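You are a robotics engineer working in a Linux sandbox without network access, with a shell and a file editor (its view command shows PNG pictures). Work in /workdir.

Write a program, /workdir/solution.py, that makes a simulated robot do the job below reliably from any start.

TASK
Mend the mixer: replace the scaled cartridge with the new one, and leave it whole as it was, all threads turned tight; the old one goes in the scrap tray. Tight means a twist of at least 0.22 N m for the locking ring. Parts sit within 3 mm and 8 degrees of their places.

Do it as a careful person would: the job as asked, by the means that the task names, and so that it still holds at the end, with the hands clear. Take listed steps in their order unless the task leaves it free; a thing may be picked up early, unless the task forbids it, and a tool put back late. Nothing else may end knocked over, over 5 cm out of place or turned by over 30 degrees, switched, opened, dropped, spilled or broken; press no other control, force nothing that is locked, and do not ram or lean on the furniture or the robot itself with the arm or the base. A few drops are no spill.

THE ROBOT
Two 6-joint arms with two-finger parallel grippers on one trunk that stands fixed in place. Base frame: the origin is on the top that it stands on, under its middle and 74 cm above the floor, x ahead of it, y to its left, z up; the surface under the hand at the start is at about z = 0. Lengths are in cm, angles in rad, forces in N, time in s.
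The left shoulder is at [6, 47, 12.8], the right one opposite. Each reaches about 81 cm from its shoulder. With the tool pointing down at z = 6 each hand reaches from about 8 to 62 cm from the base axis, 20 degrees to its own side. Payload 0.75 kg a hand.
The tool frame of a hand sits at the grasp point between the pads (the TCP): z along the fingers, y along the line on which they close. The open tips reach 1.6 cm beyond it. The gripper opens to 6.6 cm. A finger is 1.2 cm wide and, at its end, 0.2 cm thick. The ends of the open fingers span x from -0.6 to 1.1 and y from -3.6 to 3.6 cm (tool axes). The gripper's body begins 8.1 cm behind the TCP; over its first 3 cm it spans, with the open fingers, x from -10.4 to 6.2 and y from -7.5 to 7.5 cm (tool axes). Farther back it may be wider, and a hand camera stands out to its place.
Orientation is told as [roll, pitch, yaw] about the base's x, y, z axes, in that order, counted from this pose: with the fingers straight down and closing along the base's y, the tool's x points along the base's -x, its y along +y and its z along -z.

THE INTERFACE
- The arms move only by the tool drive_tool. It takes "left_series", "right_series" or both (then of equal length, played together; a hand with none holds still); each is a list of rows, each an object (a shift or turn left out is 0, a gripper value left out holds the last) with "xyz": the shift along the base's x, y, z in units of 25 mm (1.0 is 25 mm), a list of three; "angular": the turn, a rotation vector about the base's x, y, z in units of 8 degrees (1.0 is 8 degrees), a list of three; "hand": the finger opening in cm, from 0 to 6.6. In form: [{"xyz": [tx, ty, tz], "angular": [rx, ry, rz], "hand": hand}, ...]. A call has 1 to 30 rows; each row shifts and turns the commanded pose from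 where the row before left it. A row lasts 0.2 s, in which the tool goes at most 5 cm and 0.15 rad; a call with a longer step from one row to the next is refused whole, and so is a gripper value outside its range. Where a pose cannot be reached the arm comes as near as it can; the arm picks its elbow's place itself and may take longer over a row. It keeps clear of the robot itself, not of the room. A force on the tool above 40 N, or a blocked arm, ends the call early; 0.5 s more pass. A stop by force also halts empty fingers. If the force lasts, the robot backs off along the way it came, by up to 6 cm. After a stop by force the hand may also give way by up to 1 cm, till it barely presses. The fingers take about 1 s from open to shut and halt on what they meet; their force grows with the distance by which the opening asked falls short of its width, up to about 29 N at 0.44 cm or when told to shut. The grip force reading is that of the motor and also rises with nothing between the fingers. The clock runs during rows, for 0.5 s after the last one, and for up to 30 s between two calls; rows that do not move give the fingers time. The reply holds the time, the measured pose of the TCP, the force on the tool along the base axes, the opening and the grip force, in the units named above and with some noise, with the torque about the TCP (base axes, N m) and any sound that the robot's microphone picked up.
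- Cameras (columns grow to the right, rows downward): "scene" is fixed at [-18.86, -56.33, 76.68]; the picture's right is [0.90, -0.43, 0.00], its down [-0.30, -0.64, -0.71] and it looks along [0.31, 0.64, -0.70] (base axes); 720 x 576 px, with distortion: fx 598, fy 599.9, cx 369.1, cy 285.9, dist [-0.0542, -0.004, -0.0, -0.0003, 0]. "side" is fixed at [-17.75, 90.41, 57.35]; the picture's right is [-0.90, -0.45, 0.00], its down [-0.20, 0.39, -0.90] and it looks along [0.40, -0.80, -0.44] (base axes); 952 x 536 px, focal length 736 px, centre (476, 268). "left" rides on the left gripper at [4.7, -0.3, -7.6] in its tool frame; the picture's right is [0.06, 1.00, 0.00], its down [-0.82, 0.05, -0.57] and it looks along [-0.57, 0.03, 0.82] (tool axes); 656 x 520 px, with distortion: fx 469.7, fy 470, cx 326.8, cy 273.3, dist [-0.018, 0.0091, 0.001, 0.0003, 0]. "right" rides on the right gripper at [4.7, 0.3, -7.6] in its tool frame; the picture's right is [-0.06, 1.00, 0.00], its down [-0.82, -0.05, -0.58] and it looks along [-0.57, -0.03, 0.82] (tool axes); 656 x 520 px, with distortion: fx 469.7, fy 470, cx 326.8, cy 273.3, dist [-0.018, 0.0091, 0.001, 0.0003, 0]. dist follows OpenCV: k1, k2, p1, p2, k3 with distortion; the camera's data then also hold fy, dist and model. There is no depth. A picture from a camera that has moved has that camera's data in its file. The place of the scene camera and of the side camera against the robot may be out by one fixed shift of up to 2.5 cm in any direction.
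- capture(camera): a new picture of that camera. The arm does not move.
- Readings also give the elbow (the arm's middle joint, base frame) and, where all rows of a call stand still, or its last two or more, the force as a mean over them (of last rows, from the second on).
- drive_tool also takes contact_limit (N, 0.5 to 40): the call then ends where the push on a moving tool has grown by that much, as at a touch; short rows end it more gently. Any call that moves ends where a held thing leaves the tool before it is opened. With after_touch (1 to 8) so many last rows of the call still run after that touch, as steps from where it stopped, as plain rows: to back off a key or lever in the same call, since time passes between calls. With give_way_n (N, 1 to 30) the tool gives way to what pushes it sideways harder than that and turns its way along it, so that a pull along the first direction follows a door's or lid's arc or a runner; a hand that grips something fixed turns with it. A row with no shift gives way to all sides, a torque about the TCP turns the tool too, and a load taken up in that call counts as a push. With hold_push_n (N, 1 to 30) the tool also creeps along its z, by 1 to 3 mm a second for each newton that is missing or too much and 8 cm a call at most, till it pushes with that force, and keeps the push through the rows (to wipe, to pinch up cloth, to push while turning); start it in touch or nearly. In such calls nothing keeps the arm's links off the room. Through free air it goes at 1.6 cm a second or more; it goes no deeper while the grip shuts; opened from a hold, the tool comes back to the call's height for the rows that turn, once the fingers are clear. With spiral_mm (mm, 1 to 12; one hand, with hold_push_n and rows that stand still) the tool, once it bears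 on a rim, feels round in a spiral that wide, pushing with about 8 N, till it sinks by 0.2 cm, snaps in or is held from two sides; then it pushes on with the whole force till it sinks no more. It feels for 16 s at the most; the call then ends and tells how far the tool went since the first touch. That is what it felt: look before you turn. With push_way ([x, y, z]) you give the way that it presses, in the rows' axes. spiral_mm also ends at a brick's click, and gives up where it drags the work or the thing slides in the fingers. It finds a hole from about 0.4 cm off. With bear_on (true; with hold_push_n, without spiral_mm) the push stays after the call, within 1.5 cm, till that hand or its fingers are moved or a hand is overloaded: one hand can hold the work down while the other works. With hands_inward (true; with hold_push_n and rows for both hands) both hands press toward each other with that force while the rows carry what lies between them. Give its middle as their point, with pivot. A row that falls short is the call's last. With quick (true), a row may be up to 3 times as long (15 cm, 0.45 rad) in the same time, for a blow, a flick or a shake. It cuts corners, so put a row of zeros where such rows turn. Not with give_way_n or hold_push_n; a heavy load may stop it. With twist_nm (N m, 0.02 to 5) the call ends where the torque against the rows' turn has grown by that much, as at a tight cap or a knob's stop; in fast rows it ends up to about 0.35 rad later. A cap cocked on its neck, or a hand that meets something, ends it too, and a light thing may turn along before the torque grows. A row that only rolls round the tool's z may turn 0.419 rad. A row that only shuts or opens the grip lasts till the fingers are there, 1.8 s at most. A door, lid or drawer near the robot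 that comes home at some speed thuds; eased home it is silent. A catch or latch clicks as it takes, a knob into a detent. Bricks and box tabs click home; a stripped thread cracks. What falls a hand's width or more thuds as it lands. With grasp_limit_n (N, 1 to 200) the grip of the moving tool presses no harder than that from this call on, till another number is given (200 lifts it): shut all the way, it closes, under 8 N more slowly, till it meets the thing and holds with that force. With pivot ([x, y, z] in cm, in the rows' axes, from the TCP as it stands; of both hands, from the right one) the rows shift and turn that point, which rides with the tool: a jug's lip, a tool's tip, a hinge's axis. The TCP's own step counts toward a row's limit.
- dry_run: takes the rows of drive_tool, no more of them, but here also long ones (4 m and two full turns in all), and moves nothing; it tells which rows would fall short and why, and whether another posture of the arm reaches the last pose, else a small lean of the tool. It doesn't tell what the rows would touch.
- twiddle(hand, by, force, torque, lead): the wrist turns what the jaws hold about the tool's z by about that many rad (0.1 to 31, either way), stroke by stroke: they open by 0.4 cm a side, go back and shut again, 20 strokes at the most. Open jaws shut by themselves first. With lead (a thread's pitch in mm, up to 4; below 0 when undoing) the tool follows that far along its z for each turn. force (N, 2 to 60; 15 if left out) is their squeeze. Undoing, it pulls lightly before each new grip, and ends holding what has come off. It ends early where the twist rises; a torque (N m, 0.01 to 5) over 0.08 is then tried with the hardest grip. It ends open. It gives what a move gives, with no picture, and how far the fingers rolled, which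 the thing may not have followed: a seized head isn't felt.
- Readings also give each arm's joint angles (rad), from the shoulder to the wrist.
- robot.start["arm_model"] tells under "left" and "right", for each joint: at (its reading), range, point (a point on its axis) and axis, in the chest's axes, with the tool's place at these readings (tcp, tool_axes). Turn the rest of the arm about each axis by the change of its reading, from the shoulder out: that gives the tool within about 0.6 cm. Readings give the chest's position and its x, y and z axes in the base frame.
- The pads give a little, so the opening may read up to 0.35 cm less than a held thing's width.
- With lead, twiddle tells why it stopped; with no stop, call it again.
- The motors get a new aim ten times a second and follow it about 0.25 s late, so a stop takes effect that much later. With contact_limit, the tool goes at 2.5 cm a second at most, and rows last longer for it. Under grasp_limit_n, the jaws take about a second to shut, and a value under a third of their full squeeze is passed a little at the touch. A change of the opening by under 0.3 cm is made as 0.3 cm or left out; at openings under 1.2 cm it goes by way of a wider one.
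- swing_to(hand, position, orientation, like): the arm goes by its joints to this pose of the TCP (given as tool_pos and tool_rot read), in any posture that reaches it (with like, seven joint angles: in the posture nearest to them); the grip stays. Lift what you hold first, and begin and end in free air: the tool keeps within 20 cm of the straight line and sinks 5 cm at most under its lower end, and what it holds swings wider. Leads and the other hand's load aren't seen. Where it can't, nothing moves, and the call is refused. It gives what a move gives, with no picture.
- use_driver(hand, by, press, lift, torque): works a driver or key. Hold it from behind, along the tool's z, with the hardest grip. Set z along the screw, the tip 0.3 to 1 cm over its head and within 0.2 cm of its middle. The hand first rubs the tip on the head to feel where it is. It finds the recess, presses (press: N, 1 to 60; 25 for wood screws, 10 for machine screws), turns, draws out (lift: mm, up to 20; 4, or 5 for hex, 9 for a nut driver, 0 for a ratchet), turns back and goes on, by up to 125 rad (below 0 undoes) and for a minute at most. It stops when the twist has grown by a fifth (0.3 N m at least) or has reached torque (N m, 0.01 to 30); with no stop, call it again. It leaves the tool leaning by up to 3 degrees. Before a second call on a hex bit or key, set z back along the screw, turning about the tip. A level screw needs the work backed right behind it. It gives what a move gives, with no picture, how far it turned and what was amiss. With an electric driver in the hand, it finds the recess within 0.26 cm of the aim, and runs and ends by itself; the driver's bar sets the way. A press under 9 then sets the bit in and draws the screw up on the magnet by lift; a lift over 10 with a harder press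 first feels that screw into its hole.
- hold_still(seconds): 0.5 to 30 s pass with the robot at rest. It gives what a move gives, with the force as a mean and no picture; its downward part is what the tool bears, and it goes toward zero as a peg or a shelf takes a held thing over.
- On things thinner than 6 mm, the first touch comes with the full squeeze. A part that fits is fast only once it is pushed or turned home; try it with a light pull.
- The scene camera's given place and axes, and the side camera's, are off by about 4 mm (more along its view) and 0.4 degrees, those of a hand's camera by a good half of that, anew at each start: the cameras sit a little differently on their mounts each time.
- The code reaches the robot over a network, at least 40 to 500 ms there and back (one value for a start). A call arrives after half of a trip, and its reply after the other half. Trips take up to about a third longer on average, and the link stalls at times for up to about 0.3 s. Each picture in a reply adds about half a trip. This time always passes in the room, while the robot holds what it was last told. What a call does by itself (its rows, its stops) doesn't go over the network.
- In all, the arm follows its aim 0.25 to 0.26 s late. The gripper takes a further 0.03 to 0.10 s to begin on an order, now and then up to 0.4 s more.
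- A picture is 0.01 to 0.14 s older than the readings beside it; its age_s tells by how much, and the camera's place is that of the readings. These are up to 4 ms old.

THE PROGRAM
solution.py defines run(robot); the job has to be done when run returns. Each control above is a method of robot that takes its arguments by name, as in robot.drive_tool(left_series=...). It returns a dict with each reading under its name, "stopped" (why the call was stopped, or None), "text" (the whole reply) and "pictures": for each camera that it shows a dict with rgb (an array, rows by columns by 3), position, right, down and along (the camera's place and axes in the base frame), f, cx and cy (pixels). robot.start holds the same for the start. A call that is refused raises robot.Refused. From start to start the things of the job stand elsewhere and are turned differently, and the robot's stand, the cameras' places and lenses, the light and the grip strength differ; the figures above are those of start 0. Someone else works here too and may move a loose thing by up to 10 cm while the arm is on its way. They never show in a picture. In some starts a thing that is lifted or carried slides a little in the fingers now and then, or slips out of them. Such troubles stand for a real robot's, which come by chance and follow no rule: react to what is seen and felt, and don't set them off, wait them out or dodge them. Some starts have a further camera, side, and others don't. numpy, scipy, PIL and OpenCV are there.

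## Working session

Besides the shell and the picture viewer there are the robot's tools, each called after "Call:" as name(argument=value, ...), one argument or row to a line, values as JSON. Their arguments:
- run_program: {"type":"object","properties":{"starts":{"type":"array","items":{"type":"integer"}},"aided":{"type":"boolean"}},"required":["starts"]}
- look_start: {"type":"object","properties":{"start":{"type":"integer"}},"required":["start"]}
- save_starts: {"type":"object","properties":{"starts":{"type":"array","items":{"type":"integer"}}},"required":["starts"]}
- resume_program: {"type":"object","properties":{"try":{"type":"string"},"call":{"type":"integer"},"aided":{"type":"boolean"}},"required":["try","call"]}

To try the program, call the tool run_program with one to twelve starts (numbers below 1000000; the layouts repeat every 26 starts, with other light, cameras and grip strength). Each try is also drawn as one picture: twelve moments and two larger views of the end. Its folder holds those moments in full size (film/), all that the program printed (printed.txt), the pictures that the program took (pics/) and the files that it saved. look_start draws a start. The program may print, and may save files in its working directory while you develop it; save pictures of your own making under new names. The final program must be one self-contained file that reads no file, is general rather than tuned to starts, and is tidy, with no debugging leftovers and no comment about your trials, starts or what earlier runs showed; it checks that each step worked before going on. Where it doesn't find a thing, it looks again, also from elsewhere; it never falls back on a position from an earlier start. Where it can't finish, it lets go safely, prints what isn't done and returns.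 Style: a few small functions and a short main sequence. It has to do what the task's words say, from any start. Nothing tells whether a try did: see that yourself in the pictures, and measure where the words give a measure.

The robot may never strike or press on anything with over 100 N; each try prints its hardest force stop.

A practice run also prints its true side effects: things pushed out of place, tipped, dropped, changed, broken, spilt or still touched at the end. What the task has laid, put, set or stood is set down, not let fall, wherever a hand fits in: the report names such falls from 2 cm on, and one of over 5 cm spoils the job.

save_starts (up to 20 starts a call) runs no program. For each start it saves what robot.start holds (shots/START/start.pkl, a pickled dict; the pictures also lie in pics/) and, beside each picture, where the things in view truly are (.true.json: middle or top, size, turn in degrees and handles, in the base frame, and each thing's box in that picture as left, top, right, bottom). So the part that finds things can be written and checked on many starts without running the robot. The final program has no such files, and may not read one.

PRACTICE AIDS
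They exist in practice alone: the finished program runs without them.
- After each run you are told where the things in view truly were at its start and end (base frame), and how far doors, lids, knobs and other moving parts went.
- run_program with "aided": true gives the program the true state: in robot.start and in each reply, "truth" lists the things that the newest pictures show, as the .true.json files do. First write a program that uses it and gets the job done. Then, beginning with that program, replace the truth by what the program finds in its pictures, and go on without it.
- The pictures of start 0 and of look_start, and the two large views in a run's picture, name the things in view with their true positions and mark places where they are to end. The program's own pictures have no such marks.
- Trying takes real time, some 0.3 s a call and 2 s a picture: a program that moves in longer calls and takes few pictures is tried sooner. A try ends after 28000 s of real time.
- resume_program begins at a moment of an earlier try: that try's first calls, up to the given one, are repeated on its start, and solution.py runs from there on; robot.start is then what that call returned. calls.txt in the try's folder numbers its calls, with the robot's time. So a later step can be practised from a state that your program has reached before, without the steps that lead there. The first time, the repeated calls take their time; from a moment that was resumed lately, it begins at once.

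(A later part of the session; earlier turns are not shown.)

```bash
cd /workdir && cat dev/xp.py && cat dev/sh.py dev/o.sh dev/ov.py && ls dev runs
```

```text
from core import *
import pickle
def truth(reply): return {o['name']:o for o in reply['truth']}
def tell(hand,*names):
    T=truth(hand.reply)
    for n,o in T.items():
        if any(k in n for k in names): print('   T',n,o.get('centre'),o.get('size'),'yaw',o['yaw'],'tilt',o.get('tilt'),o.get('foot_top_z'))
def dump(**k): pickle.dump(dict(views=TRACE,**k),open('log.pkl','wb'))
def setup(robot):
    L,R=Hand(robot,'left'),Hand(robot,'right')
    M=np.array(truth(robot.start)['mixer shroud']['centre'][:2]+[0])
    R.swing([25,-35,31],0); L.swing([18,20,32],0)
    V=[]
    for yaw,back,z in ((0,7,30),(40,5,22),(0,6,22),(-70,8,28),(-130,6,23),(-90,6,21),(-30,6,25)):
        Rm=facing(yaw); L.move(M+UP*z+Rm[:,0]*back,Rm); V.append(L.look('cal'))
    pose=calibrate(L,V)
    return L,R,pose
def quiet():
    import sys; sys.stdout=open('out.txt','w',buffering=1)
def takeoff(L,M,F,z,S,zs,name,width=6.6):
    L.move(M+UP*21,F,hand=width); L.descend(M+UP*z,F); L.look(name+' at')
    L.grip(0); L.say('grip'); L.look(name+' grip')
    away(L,M,F,z,S,zs,name)
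def away(L,M,F,z,S,zs,name):
    for k in range(1,9): L.move(M+UP*(z+.5*k),F)
    L.move(M+UP*(z+7.5),F); L.look(name+' lift'); tell(L,name)
    L.move(S+UP*(z+7.5),F); L.descend(S+UP*(zs+.6),F)
    for k in range(8):
        z0=L.p[2]; L.drive([dict(xyz=[0,0,-.08])]); 
        if L.force[2]>7: break
    L.say('down'); tell(L,name)
    L.grip(6.6); L.move(S+UP*(zs+6)+F[:,0]*2,F); L.look(name+' left');tell(L,name)
    L.move(S+UP*23,F)
def views(L,M,z,name):
    for yaw,back in ((0,1),(-90,2)):
        Rm=facing(yaw); L.move(M+UP*z+Rm[:,0]*back,Rm); L.look(name)
def resume(robot,run):
    import glob
    d=pickle.load(open(sorted(glob.glob(f'/workdir/runs/{run}*/log.pkl'))[-1],'rb')); L,R=d['L'],d['R']
    r=robot.hold_still(seconds=0.5)
    for h in (L,R): h.robot=robot; h.read(r)
    return L,R,d['pose']
def fetch(L,S,z,F,name,w=6.6):
    L.move(L.p*[1,1,0]+UP*23); L.move(S+UP*23,F,hand=w); L.move(S+UP*(z+5),F); L.descend(S+UP*z,F); L.look(name+' at'); L.grip(0); L.say('grip'); L.look(name+' grip'); L.move(S+UP*24,F)
def put(L,M,z0,z1,F,name,lim=14):
    L.move(M+UP*24,F); L.descend(M+UP*z0,F); L.look(name+' above'); tell(L,name)
    for k in range(30):
        L.move(np.r_[M[:2],L.p[2]-.25],F); L.say('in'); tell(L,name)
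        if L.force[2]>lim: break
    L.look(name+' in')
import sys,pickle; sys.path.insert(0,'/workdir/dev')
from core import *; from mont import mont
import glob
def load(run): return pickle.load(open(sorted(glob.glob(f'/workdir/runs/{run}*/log.pkl'))[-1],'rb'))
if __name__=='__main__':
    V=load(sys.argv[1])['views']; cols,w=int(sys.argv[2]),int(sys.argv[3]); sel=sys.argv[4:]
    ims=[]
    for i,v in enumerate(V):
        if (not sel and v.tag!='cal') or str(i) in sel or any(s==v.tag or (s.endswith('*') and v.tag.startswith(s[:-1])) for s in sel):
            im=v.rgb[...,::-1].copy(); cv2.putText(im,f'{i} {v.tag}',(5,20),0,0.7,(0,255,255),2); ims.append(im)
    cv2.imwrite('/workdir/out/a.png',mont(ims,cols,w or None)); print(len(ims))
#!/bin/bash
# compact view of out.txt
cat /workdir/runs/$1*/out.txt | sed 's/\] \[[0-9.]*, [0-9.]*, [0-9.]*\] yaw/] yaw/; s/  */ /g; s/\[ /[/g; s/ \]/]/g; s/; the commanded pose now.*//' | awk '/^ T /{ $1="";$2="";$3=""; printf " |%s",$0; next}{printf "\n%s",$0}' | sed 's/  */ /g' | cut -c1-${2:-230}
from sh import *
from vis import zoom, draw
def circ(r,z,n=40):
    a=np.linspace(0,2*np.pi,n,endpoint=False); return np.c_[r*np.cos(a),r*np.sin(a),np.full(n,z)]
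def over(v,X,c,half=120,s=4,r=1.2):
    im,M=zoom(np.clip((v.rgb/255.)**.7*290,0,255).astype(np.uint8),v.project(c),half,s)
    if len(X): draw(im,v.project(X),M=M,r=r)
    return im
dev:
__pycache__
ba1.py
core.py
fr1.py
fr2.py
kin.py
kin1.py
lib.py
mont.py
o.sh
ov.py
sh.py
vis.py
xp.py

runs:
002_start0
003_start0
003_start2
003_start8
004_start2
004_start8
005_start2
006_start2
007_start2
008_start2
009_start2
010_start2
```

Call:
resume_program(
  try="010_start2",
  call=383,
  aided=true,
)

```text
start 2: the program ran to its end; ended at 522 s after 124 calls; force stops 0; side effects: none; picture: runs/011_start2/film.png
truly, at the start (base frame, cm): new cartridge middle [3.5, -13.3, 3.3], turned -155.0 degrees; mixer shroud middle [16.0, 12.0, 13.0], turned -90.0 degrees; mixer handle middle [13.0, 12.0, 16.5], turned -90.0 degrees; scrap top [20.0, -23.0, 0.4], turned -94.0 degrees; notebook middle [47.0, -36.0, 0.7], turned -82.0 degrees; mixer leaflet middle [36.4, 51.8, 13.3], turned -85.0 degrees; scrap tray middle [20.0, -23.0, 1.4], turned -94.0 degrees
truly, at the end (base frame, cm): new cartridge middle [3.5, -13.3, 3.3], turned -155.0 degrees; heat limiter middle [16.0, 12.0, 14.5], turned -87.0 degrees; locking ring middle [16.0, 12.0, 12.7], turned -76.0 degrees; mixer shroud middle [15.9, 12.0, 13.1], turned -113.0 degrees; mixer handle middle [13.0, 11.8, 16.5], turned -86.0 degrees; scaled cartridge middle [15.8, 12.0, 13.5], turned -87.0 degrees; scrap top [20.0, -23.0, 0.4], turned -94.0 degrees; scrap tray middle [20.0, -23.0, 1.4], turned -94.0 degrees; notebook middle [47.0, -36.0, 0.7], turned -82.0 degrees; marker pen middle [49.0, -21.0, 0.9], turned -15.0 degrees
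```

```bash
cd /workdir && dev/o.sh 011 200; cat runs/011_start2/printed.txt | tail -30
```

```text
[l descend [27.32 7.52 1.72]] t=431.8 p=[27.24 7.58 1.66] tilt=[-0.12 0.21] yaw=0.6 F=[-2.3 -0.7 5.9] T=[-0.02 0.06 -0.15] w=4.5 g=0.1 
[l grip] t=433.1 p=[27.76 7.8 1.65] tilt=[0.17 0.21] yaw=1.4 F=[1.8 -4. 4.9] T=[0.15 0.24 -0.03] w=2.58 g=29.7 
[l descend [15.32 11.62 17.6]] t=442.6 p=[15.36 11.65 17.45] tilt=[-0.05 0.2] yaw=0.8 F=[3.3 -6.4 1.8] T=[0.1 0.06 -0.04] w=2.58 g=30.2 | [15.8, 11.9, 16.2] yaw -89.0 tilt 0 [15.7, 16.6]
[l in] t=443.5 p=[15.34 11.72 17.21] tilt=[-0.05 0.31] yaw=0.8 F=[2. -6.1 2.3] T=[0.11 0.09 -0.04] w=2.58 g=29.8 | [15.8, 12.0, 15.9] yaw -89.0 tilt 0 [15.5, 16.4]
[l in] t=444.2 p=[15.35 11.54 16.99] tilt=[0.05 -0.27] yaw=0.8 F=[2.4 -5.5 2.3] T=[0.11 0.03 -0.03] w=2.58 g=30.5 | [15.8, 11.8, 15.7] yaw -89.0 tilt 0 [15.2, 16.2]
[l in] t=445.0 p=[15.34 11.63 16.72] tilt=[0.05 -0.21] yaw=0.8 F=[1.4 -5.6 2.] T=[0.06 0.07 -0.06] w=2.58 g=30.0 | [15.8, 11.9, 15.5] yaw -89.0 tilt 0 [15.0, 15.9]
[l in] t=445.8 p=[15.35 11.62 16.69] tilt=[0.29 -0.27] yaw=1.0 F=[3.3 -5.2 6.5] T=[0.17 0.04 -0.08] w=2.58 g=30.0 | [15.8, 11.9, 15.4] yaw -89.0 tilt 1 [15.0, 15.9]
[l in] t=446.6 p=[15.35 11.61 16.69] tilt=[0.29 -0.27] yaw=1.0 F=[2.4 -2.9 10.] T=[0.22 -0.02 -0.07] w=2.58 g=29.9 | [15.8, 11.9, 15.4] yaw -89.0 tilt 1 [15.0, 15.9]
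[l in] t=447.3 p=[15.34 11.6 16.68] tilt=[0.29 -0.38] yaw=1.0 F=[1. -5.1 10.5] T=[0.23 -0.1 0.] w=2.58 g=30.2 | [15.8, 11.9, 15.4] yaw -89.0 tilt 1 [15.0, 15.9]
[l in] t=448.1 p=[15.34 11.63 16.67] tilt=[0.29 -0.38] yaw=1.0 F=[1.4 0.5 8.9] T=[0.04 -0.1 -0.03] w=2.58 g=30.4 | [15.8, 11.9, 15.4] yaw -89.0 tilt 1 [15.0, 15.9]
[l in] t=448.9 p=[15.33 11.63 16.63] tilt=[0.06 -0.21] yaw=1.0 F=[-0.3 4.7 8.9] T=[0.03 -0.22 0.03] w=2.58 g=29.6 | [15.8, 11.9, 15.4] yaw -89.0 tilt 3 [14.9, 15.9]
[l in] t=449.6 p=[15.29 11.6 16.53] tilt=[-0.18 0.03] yaw=0.7 F=[-1.3 3.5 12.6] T=[0.2 -0.14 0.07] w=2.58 g=30.2 | [15.7, 11.9, 15.3] yaw -90.0 tilt 7 [14.7, 15.9]
[l in] t=450.4 p=[15.3 11.57 16.45] tilt=[-0.12 -0.09] yaw=0.7 F=[0.8 0. 16.6] T=[0.3 -0.02 0.03] w=2.58 g=30.2 | [15.8, 11.9, 15.2] yaw -89.0 tilt 10 [14.6, 15.9] | [16.1, 11.9, 14.5] yaw -88.0 tilt 
[l descend [27.22 15.72 2.8]] t=461.2 p=[27.26 15.73 2.78] tilt=[0. -0.03] yaw=0.8 F=[1.4 -0.3 2.4] T=[-0.09 -0.04 -0.12] w=6.58 g=0.1 
[l grip] t=462.9 p=[27.13 15.84 2.75] tilt=[-0.32 0.5] yaw=1.1 F=[0.6 2.9 1.] T=[-0.17 -0.04 -0.08] w=4.42 g=30.0 
[l descend [15.32 11.62 15.5]] t=477.2 p=[15.23 11.64 15.1] tilt=[-0.2 0.55] yaw=1.2 F=[-4.1 3.3 7.2] T=[0.5 0.22 -0.14] w=4.42 g=29.8 | [16.1, 11.9, 14.5] yaw -90.0 tilt 0 [12.3, 16.7]
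[l in] t=478.1 p=[15.25 11.66 15.03] tilt=[0.07 -0.15] yaw=1.0 F=[-5.6 4.5 10.3] T=[0.7 0.21 0.07] w=4.42 g=29.8 | [16.1, 11.9, 14.5] yaw -90.0 tilt 1 [12.2, 16.7]
[l in] t=478.9 p=[15.25 11.68 14.93] tilt=[0.06 -0.26] yaw=0.8 F=[-7.2 8. 10.3] T=[0.8 0.21 0.09] w=4.42 g=30.6 | [16.1, 11.9, 14.3] yaw -90.0 tilt 1 [12.1, 16.6]
[l in] t=479.6 p=[15.23 11.68 14.82] tilt=[0.05 -0.38] yaw=0.8 F=[-7. 9.5 8.9] T=[0.72 0.15 0.03] w=4.42 g=30.6 | [16.1, 11.9, 14.3] yaw -90.0 tilt 1 [12.0, 16.5]
[l in] t=480.4 p=[15.25 11.66 14.49] tilt=[-0.1 0.09] yaw=1.0 F=[-9.3 14.5 8.5] T=[0.24 -0.02 0.02] w=4.42 g=29.9 | [16.0, 11.9, 13.9] yaw -90.0 tilt 1 [11.7, 16.2]
[l in] t=481.2 p=[15.23 11.66 14.39] tilt=[-0.21 0.32] yaw=1.0 F=[-9.1 12.8 12.2] T=[0.58 0.12 0.05] w=4.42 g=30.3 | [16.0, 11.9, 13.8] yaw -90.0 tilt 1 [11.6, 16.1]
[l in] t=481.9 p=[15.23 11.65 14.17] tilt=[-0.11 0.2] yaw=0.4 F=[-10.1 12.1 14.4] T=[0.68 0.1 0.05] w=4.42 g=30.3 | [16.0, 11.9, 13.6] yaw -91.0 tilt 1 [11.4, 15.9]
[l in] t=482.7 p=[15.24 11.68 13.77] tilt=[-0.06 -0.09] yaw=0.5 F=[-9.3 13.2 13.1] T=[0.66 0.28 -0.07] w=4.42 g=30.3 | [16.0, 11.9, 13.2] yaw -91.0 tilt 1 [10.9, 15.5]
[l in] t=483.5 p=[15.24 11.68 13.69] tilt=[-0.04 -0.08] yaw=1.1 F=[-11.6 18.6 14.6] T=[0.57 0.24 -0.09] w=4.42 g=29.9 | [16.0, 11.9, 13.1] yaw -90.0 tilt 1 [10.9, 15.4]
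[l in] t=484.2 p=[15.25 11.68 13.67] tilt=[-0.04 -0.08] yaw=1.1 F=[-9.9 18.4 17.9] T=[0.8 0.34 0.05] w=4.42 g=30.0 | [16.0, 11.9, 13.1] yaw -90.0 tilt 1 [10.9, 15.3]
[l in] t=485.0 p=[15.25 11.68 13.66] tilt=[-0.05 -0.09] yaw=1.0 F=[-12.5 19. 21.9] T=[0.96 0.22 0.14] w=4.42 g=30.2 | [16.0, 11.9, 13.1] yaw -90.0 tilt 0 [10.9, 15.3]
[l in] t=485.8 p=[15.26 11.68 13.64] tilt=[-0.05 -0.09] yaw=0.8 F=[-13.3 25. 25.5] T=[1.05 0.44 0.18] w=4.42 g=30.3 | [16.0, 11.9, 13.1] yaw -90.0 tilt 0 [10.9, 15.3] | [16.0, 12.0, 13.1] yaw -113.0 t
[l descend [13.32 28.72 1.9]] t=495.4 p=[13.31 28.76 1.95] tilt=[0.17 -0.18] yaw=1.0 F=[0.3 -1.3 4.1] T=[0.14 0.11 0.03] w=6.6 g=0.1 
[l grip] t=497.2 p=[13.3 28.81 1.87] tilt=[0.12 0.05] yaw=0.9 F=[0.3 3.9 9.] T=[-0.16 0.04 -0.02] w=3.9 g=30.3 
[l descend [15.32 11.62 19.3]] t=506.8 p=[15.33 11.69 19.19] tilt=[0.06 -0.09] yaw=1.1 F=[1.3 -2. 0.] T=[0.1 0.01 0.07] w=3.88 g=29.8 | [13.0, 11.8, 18.3] yaw -86.0 tilt 3 [16.9, 19.7]
[l in] t=507.7 p=[15.36 11.52 19.17] tilt=[0.17 -0.49] yaw=1.1 F=[1.1 -5. 1.5] T=[0.1 0. 0.08] w=3.88 g=30.3 | [13.1, 11.6, 18.3] yaw -86.0 tilt 3 [16.8, 19.7]
[l in] t=508.5 p=[15.35 11.65 18.99] tilt=[0.17 -0.21] yaw=0.9 F=[1.3 -2. 1.7] T=[-0.08 0.01 0.07] w=3.88 g=29.7 | [13.1, 11.7, 18.1] yaw -87.0 tilt 3 [16.7, 19.5]
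[l in] t=509.2 p=[15.34 11.69 18.89] tilt=[0.17 -0.1] yaw=0.8 F=[1.3 -3. 2.2] T=[0.09 -0.02 0.08] w=3.88 g=29.6 | [13.1, 11.8, 18.0] yaw -87.0 tilt 3 [16.6, 19.4]
[l in] t=510.0 p=[15.25 11.67 18.74] tilt=[0.17 -0.1] yaw=0.7 F=[0.7 -1.5 2.6] T=[0.12 -0.05 -0.01] w=3.88 g=29.4 | [13.0, 11.8, 17.8] yaw -87.0 tilt 3 [16.4, 19.3]
[l in] t=510.8 p=[15.18 11.59 18.49] tilt=[-0.11 0.2] yaw=0.7 F=[-1. 3.5 0.4] T=[-0.04 -0.1 0.] w=3.88 g=29.5 | [12.9, 11.7, 17.6] yaw -87.0 tilt 3 [16.2, 19.0]
[l in] t=511.5 p=[15.2 11.57 18.48] tilt=[-0.17 0.14] yaw=0.7 F=[-0.6 -0.1 5.6] T=[0.19 -0.07 0.09] w=3.88 g=29.9 | [12.9, 11.7, 17.6] yaw -87.0 tilt 3 [16.2, 19.0]
[l in] t=512.3 p=[15.3 11.51 18.03] tilt=[-0.06 -0.09] yaw=0.7 F=[-1.2 -0.3 2.9] T=[0.08 0.05 0.08] w=3.88 g=30.3 | [13.0, 11.6, 17.1] yaw -87.0 tilt 3 [15.7, 18.5]
[l in] t=513.0 p=[15.39 11.57 17.79] tilt=[-0.13 -0.2] yaw=0.8 F=[0.1 -1.1 2.9] T=[0.09 -0.06 -0.01] w=3.88 g=29.9 | [13.1, 11.7, 16.9] yaw -87.0 tilt 3 [15.5, 18.3]
[l in] t=513.8 p=[15.32 11.7 17.39] tilt=[-0.23 0.14] yaw=0.9 F=[0.4 -2.6 2.] T=[0.13 0.03 -0.07] w=3.88 g=29.5 | [13.0, 11.8, 16.5] yaw -87.0 tilt 3 [15.1, 17.9]
[l in] t=514.6 p=[15.32 11.69 17.37] tilt=[-0.04 0.14] yaw=1.2 F=[0.5 -1.1 6.2] T=[0.17 0.18 -0.09] w=3.88 g=29.5 | [13.0, 11.8, 16.5] yaw -86.0 tilt 3 [15.1, 17.9]
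[l in] t=515.4 p=[15.32 11.66 17.31] tilt=[0.05 -0.21] yaw=0.8 F=[-1.5 -0.8 12.7] T=[0.37 0.11 0.09] w=3.88 g=29.5 | [13.0, 11.8, 16.4] yaw -87.0 tilt 3 [15.0, 17.8]
[l in] t=516.1 p=[15.32 11.65 17.3] tilt=[0.05 -0.27] yaw=0.8 F=[-1.3 2.4 13.] T=[0.25 0.17 0.02] w=3.88 g=29.3 | [13.0, 11.8, 16.4] yaw -87.0 tilt 3 [15.0, 17.8]
[l in] t=516.9 p=[15.32 11.65 17.3] tilt=[0.05 -0.27] yaw=0.8 F=[-0.8 2.6 16.5] T=[0.44 0.2 0.04] w=3.88 g=29.8 | [13.0, 11.8, 16.4] yaw -87.0 tilt 3 [15.0, 17.8]
[l in] t=517.6 p=[15.32 11.64 17.29] tilt=[0.16 -0.27] yaw=0.7 F=[-2.9 11.3 15.3] T=[0.09 0.21 -0.02] w=3.88 g=29.6 | [13.0, 11.7, 16.4] yaw -87.0 tilt 3 [15.0, 17.8]
[l in] t=518.4 p=[15.32 11.66 17.22] tilt=[0.23 -0.21] yaw=1.0 F=[-2.7 9.4 18.5] T=[0.22 0.21 -0.13] w=3.9 g=30.0 {'heard': 'snap'} | [13.0, 11.8, 16.4] yaw -86.0 tilt 2 [15.1, 17.7]
[l in] t=519.2 p=[15.29 11.69 17.18] tilt=[0.12 -0.09] yaw=1.0 F=[-4.4 13.1 22.6] T=[0.31 -0.05 0.08] w=3.88 g=29.8 | [13.0, 11.8, 16.5] yaw -86.0 tilt 0 [15.3, 17.6] | [13.0, 11.8, 16.5] yaw -86.0 ti
```

View /workdir/runs/011_start2/film.png

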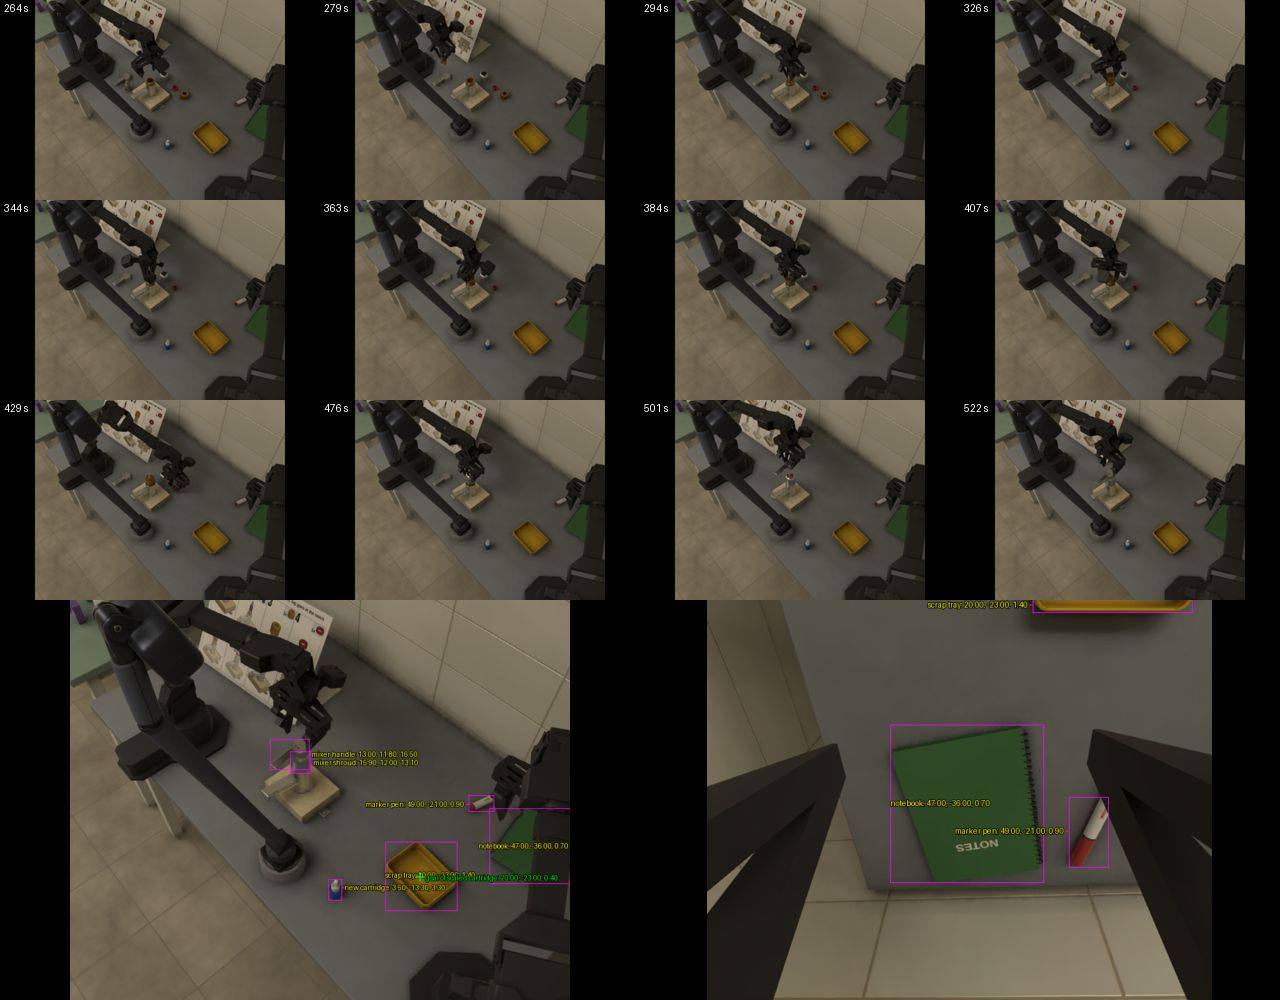

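```bash
cd /workdir && tail -n 22 runs/011_start2/out.txt | cut -c1-220; grep -n "T " runs/011_start2/out.txt | sed -n '10,14p;24,28p'; python3 dev/sh.py 011 4 480
```

```text
   T mixer handle [12.9, 11.7, 17.6] [4.0, 10.0, 2.3] yaw -87.0 tilt 3 [16.2, 19.0]
[l in] t=512.3 p=[15.3  11.51 18.03] tilt=[-0.06 -0.09] yaw=0.7 F=[-1.2 -0.3  2.9] T=[0.08 0.05 0.08] w=3.88 g=30.3 
   T mixer handle [13.0, 11.6, 17.1] [4.0, 10.0, 2.3] yaw -87.0 tilt 3 [15.7, 18.5]
[l in] t=513.0 p=[15.39 11.57 17.79] tilt=[-0.13 -0.2 ] yaw=0.8 F=[ 0.1 -1.1  2.9] T=[ 0.09 -0.06 -0.01] w=3.88 g=29.9 
   T mixer handle [13.1, 11.7, 16.9] [4.0, 10.0, 2.3] yaw -87.0 tilt 3 [15.5, 18.3]
[l in] t=513.8 p=[15.32 11.7  17.39] tilt=[-0.23  0.14] yaw=0.9 F=[ 0.4 -2.6  2. ] T=[ 0.13  0.03 -0.07] w=3.88 g=29.5 
   T mixer handle [13.0, 11.8, 16.5] [4.0, 10.0, 2.3] yaw -87.0 tilt 3 [15.1, 17.9]
[l in] t=514.6 p=[15.32 11.69 17.37] tilt=[-0.04  0.14] yaw=1.2 F=[ 0.5 -1.1  6.2] T=[ 0.17  0.18 -0.09] w=3.88 g=29.5 
   T mixer handle [13.0, 11.8, 16.5] [4.0, 10.0, 2.3] yaw -86.0 tilt 3 [15.1, 17.9]
[l in] t=515.4 p=[15.32 11.66 17.31] tilt=[ 0.05 -0.21] yaw=0.8 F=[-1.5 -0.8 12.7] T=[0.37 0.11 0.09] w=3.88 g=29.5 
   T mixer handle [13.0, 11.8, 16.4] [4.0, 10.0, 2.3] yaw -87.0 tilt 3 [15.0, 17.8]
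[l in] t=516.1 p=[15.32 11.65 17.3 ] tilt=[ 0.05 -0.27] yaw=0.8 F=[-1.3  2.4 13. ] T=[0.25 0.17 0.02] w=3.88 g=29.3 
   T mixer handle [13.0, 11.8, 16.4] [4.0, 10.0, 2.3] yaw -87.0 tilt 3 [15.0, 17.8]
[l in] t=516.9 p=[15.32 11.65 17.3 ] tilt=[ 0.05 -0.27] yaw=0.8 F=[-0.8  2.6 16.5] T=[0.44 0.2  0.04] w=3.88 g=29.8 
   T mixer handle [13.0, 11.8, 16.4] [4.0, 10.0, 2.3] yaw -87.0 tilt 3 [15.0, 17.8]
[l in] t=517.6 p=[15.32 11.64 17.29] tilt=[ 0.16 -0.27] yaw=0.7 F=[-2.9 11.3 15.3] T=[ 0.09  0.21 -0.02] w=3.88 g=29.6 
   T mixer handle [13.0, 11.7, 16.4] [4.0, 10.0, 2.3] yaw -87.0 tilt 3 [15.0, 17.8]
[l in] t=518.4 p=[15.32 11.66 17.22] tilt=[ 0.23 -0.21] yaw=1.0 F=[-2.7  9.4 18.5] T=[ 0.22  0.21 -0.13] w=3.9 g=30.0 {'heard': 'snap'}
   T mixer handle [13.0, 11.8, 16.4] [4.0, 10.0, 2.3] yaw -86.0 tilt 2 [15.1, 17.7]
[l in] t=519.2 p=[15.29 11.69 17.18] tilt=[ 0.12 -0.09] yaw=1.0 F=[-4.4 13.1 22.6] T=[ 0.31 -0.05  0.08] w=3.88 g=29.8 
   T mixer handle [13.0, 11.8, 16.5] [4.0, 10.0, 2.3] yaw -86.0 tilt 0 [15.3, 17.6]
   T mixer handle [13.0, 11.8, 16.5] [4.0, 10.0, 2.3] yaw -86.0 tilt 0 [15.3, 17.6]
22:   T heat limiter [15.7, 11.9, 15.3] [2.6, 2.6, 0.9] yaw -90.0 tilt 7 [14.7, 15.9]
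24:   T heat limiter [15.8, 11.9, 15.2] [2.6, 2.6, 0.9] yaw -89.0 tilt 10 [14.6, 15.9]
25:   T heat limiter [16.1, 11.9, 14.5] [2.6, 2.6, 0.9] yaw -88.0 tilt 0 [14.1, 15.0]
29:   T mixer shroud [16.1, 11.9, 14.5] [4.6, 4.6, 4.4] yaw -90.0 tilt 0 [12.3, 16.7]
31:   T mixer shroud [16.1, 11.9, 14.5] [4.6, 4.6, 4.4] yaw -90.0 tilt 1 [12.2, 16.7]
51:   T mixer shroud [16.0, 11.9, 13.1] [4.6, 4.6, 4.4] yaw -90.0 tilt 0 [10.9, 15.3]
52:   T mixer shroud [16.0, 12.0, 13.1] [4.6, 4.6, 4.4] yaw -113.0 tilt 0 [10.9, 15.3]
56:   T mixer handle [13.0, 11.8, 18.3] [4.0, 10.0, 2.3] yaw -86.0 tilt 3 [16.9, 19.7]
58:   T mixer handle [13.1, 11.6, 18.3] [4.0, 10.0, 2.3] yaw -86.0 tilt 3 [16.8, 19.7]
60:   T mixer handle [13.1, 11.7, 18.1] [4.0, 10.0, 2.3] yaw -87.0 tilt 3 [16.7, 19.5]
13
```

View /workdir/out/a.png

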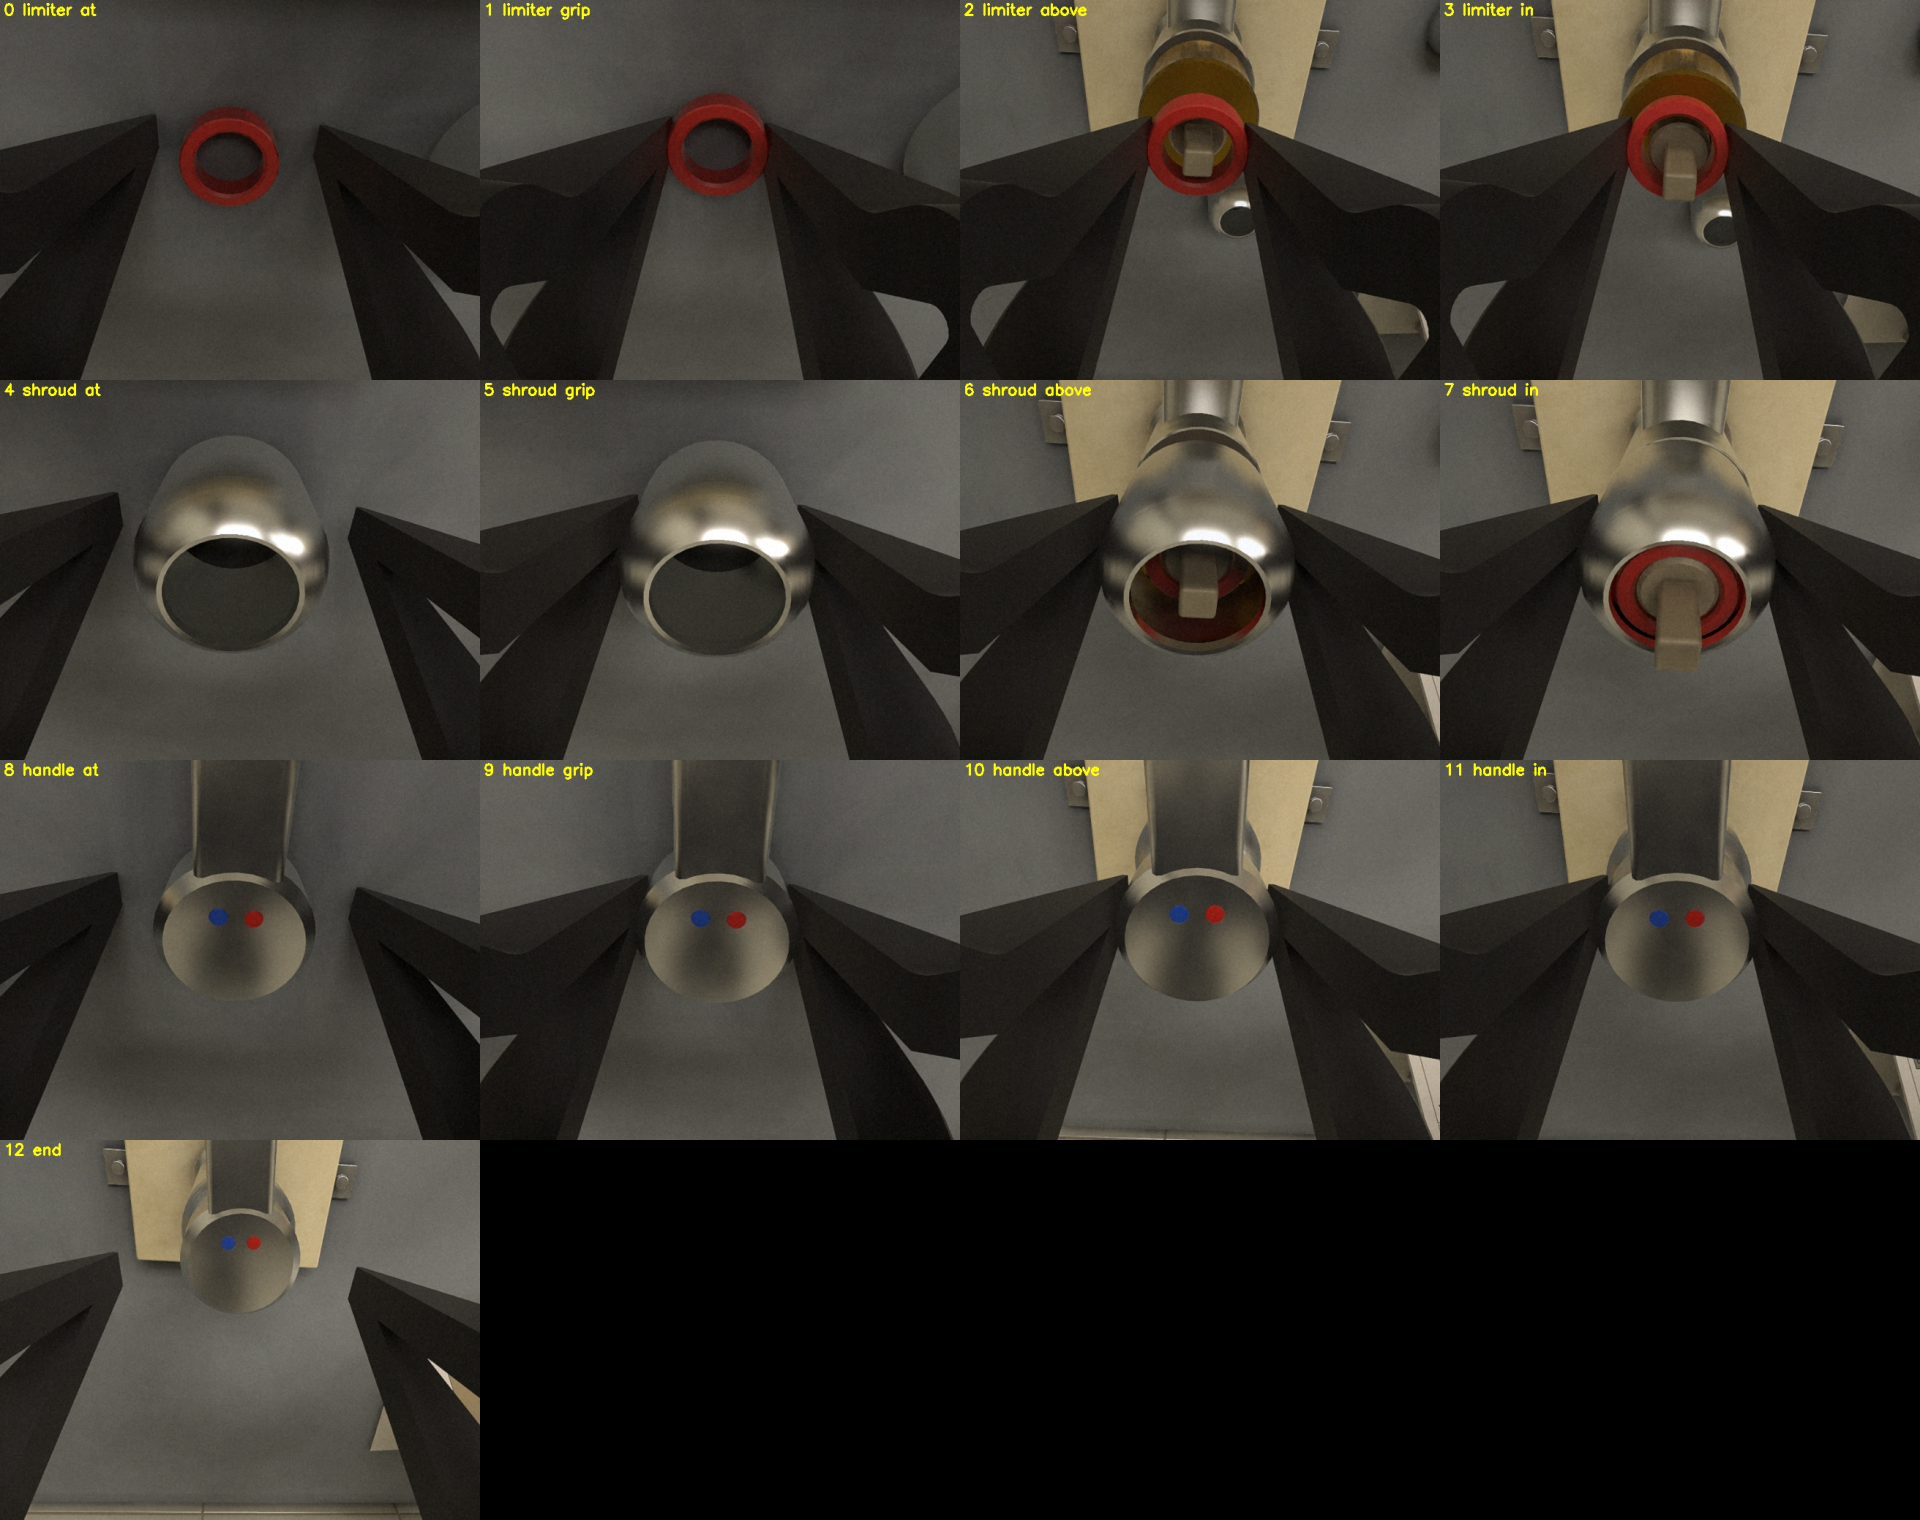

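```bash
cd /workdir && grep -n "heard" runs/0*/out.txt | cut -c1-260; echo; for r in 006 007 008 009 010; do echo == $r; grep -h "   T " runs/${r}*/out.txt 2>/dev/null | awk '{k=$2" "$3; if(!(k in s)){s[k]=1; print}}'; done; cat shots/2/pics/000_scene.true.json | head -c 1500; ls runs/011_start2; sed -n 1,12p runs/011_start2/calls.txt | cut -c1-200
```

```text
runs/006_start2/out.txt:4:[l grip] t=35.5 p=[15.43 11.77 17.16] tilt=[0.05 0.17] yaw=0.4 F=[-0.4  5.   0.2] T=[-0.03  0.03 -0.08] w=3.9 g=29.2 {'heard': 'pop'}
runs/006_start2/out.txt:23:[l grip] t=73.4 p=[15.32 11.87 13.78] tilt=[-0.06  0.06] yaw=0.5 F=[-0.3 -0.2 -0.7] T=[0.1  0.05 0.04] w=4.42 g=29.6 {'heard': 'pop'}
runs/011_start2/out.txt:85:[l in] t=518.4 p=[15.32 11.66 17.22] tilt=[ 0.23 -0.21] yaw=1.0 F=[-2.7  9.4 18.5] T=[ 0.22  0.21 -0.13] w=3.9 g=30.0 {'heard': 'snap'}

== 006
   T mixer handle [13.0, 12.0, 16.7] [4.0, 10.0, 2.3] yaw -90.0 tilt 0 [15.5, 17.9]
   T mixer shroud [16.0, 12.0, 13.2] [4.6, 4.6, 4.4] yaw -90.0 tilt 0 [11.0, 15.4]
   T heat limiter [16.0, 12.0, 14.4] [2.6, 2.6, 0.9] yaw -91.0 tilt 0 [14.0, 14.9]
   T locking ring [16.0, 12.0, 12.6] [3.9, 3.9, 2.8] yaw -31.0 tilt 0 [11.2, 14.0]
== 007
   T locking ring [16.0, 12.0, 12.6] [3.9, 3.9, 2.8] yaw -15.0 tilt 0 [11.2, 14.0]
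   T scaled cartridge [15.8, 12.0, 13.5] [2.5, 2.8, 6.6] yaw -90.0 tilt 0 [10.2, 16.8]
== 008
== 009
   T mixer handle [13.1, 11.8, 24.2] [4.0, 10.0, 2.3] yaw -90.0 tilt 1 [23.0, 25.4]
   T mixer shroud [16.1, 11.7, 20.6] [4.6, 4.6, 4.4] yaw -90.0 tilt 0 [18.4, 22.8]
   T heat limiter [16.1, 11.7, 22.2] [2.6, 2.6, 0.9] yaw -90.0 tilt 0 [21.8, 22.7]
   T locking ring [16.2, 12.0, 20.7] [3.9, 3.9, 2.8] yaw -31.0 tilt 1 [19.3, 22.2]
   T scaled cartridge [15.8, 11.8, 21.0] [2.5, 2.8, 6.6] yaw -90.0 tilt 0 [17.6, 24.3]
== 010
   T scaled cartridge [15.9, 11.9, 15.6] [2.5, 2.8, 6.6] yaw -90.0 tilt 0 [12.3, 19.0]
   T locking ring [16.0, 11.9, 14.5] [3.9, 3.9, 2.8] yaw -31.0 tilt 0 [13.1, 15.9]
{"time_s": 0.0, "things": [{"name": "new cartridge", "centre": [3.5, -13.3, 3.3], "size": [2.5, 2.8, 6.6], "yaw": -155.0, "tilt": 0, "foot_top_z": [0.0, 6.6], "box": [372, 402, 391, 432]}, {"name": "mixer shroud", "centre": [16.0, 12.0, 13.0], "size": [4.6, 4.6, 4.4], "yaw": -90.0, "tilt": 0, "foot_top_z": [10.8, 15.2], "box": [317, 217, 346, 249]}, {"name": "mixer handle", "centre": [13.0, 12.0, 16.5], "size": [4.0, 10.0, 2.3], "yaw": -90.0, "tilt": 0, "foot_top_z": [15.3, 17.6], "box": [286, 200, 344, 243]}, {"name": "scrap", "top": [20.0, -23.0, 0.4], "size": [12.4, 9.4], "yaw": -94.0}, {"name": "notebook", "centre": [47.0, -36.0, 0.7], "size": [15.5, 21.0, 1.3], "yaw": -82.0, "tilt": 0, "foot_top_z": [0.0, 1.3], "box": [604, 284, 742, 421]}, {"name": "mixer leaflet", "centre": [36.4, 51.8, 13.3], "size": [42.0, 19.3, 26.5], "yaw": -85.0, "tilt": 0, "foot_top_z": [0.0, 26.5], "box": [184, -17, 392, 182]}, {"name": "scrap tray", "centre": [20.0, -23.0, 1.4], "size": [13.0, 10.0, 2.8], "yaw": -94.0, "tilt": 0, "foot_top_z": [0.0, 2.8], "box": [454, 348, 557, 447]}]}calls.txt
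film
film.png
log.pkl
out.txt
pics
printed.txt
solution.py
1 1.4 s swing_to
2 2.5 s swing_to
3 4.1 s drive_tool
4 4.1 s capture
5 6.0 s drive_tool
6 6.0 s capture
7 7.8 s drive_tool
8 7.9 s capture
9 10.7 s drive_tool
10 10.8 s capture
11 13.3 s drive_tool
12 13.3 s capture
```

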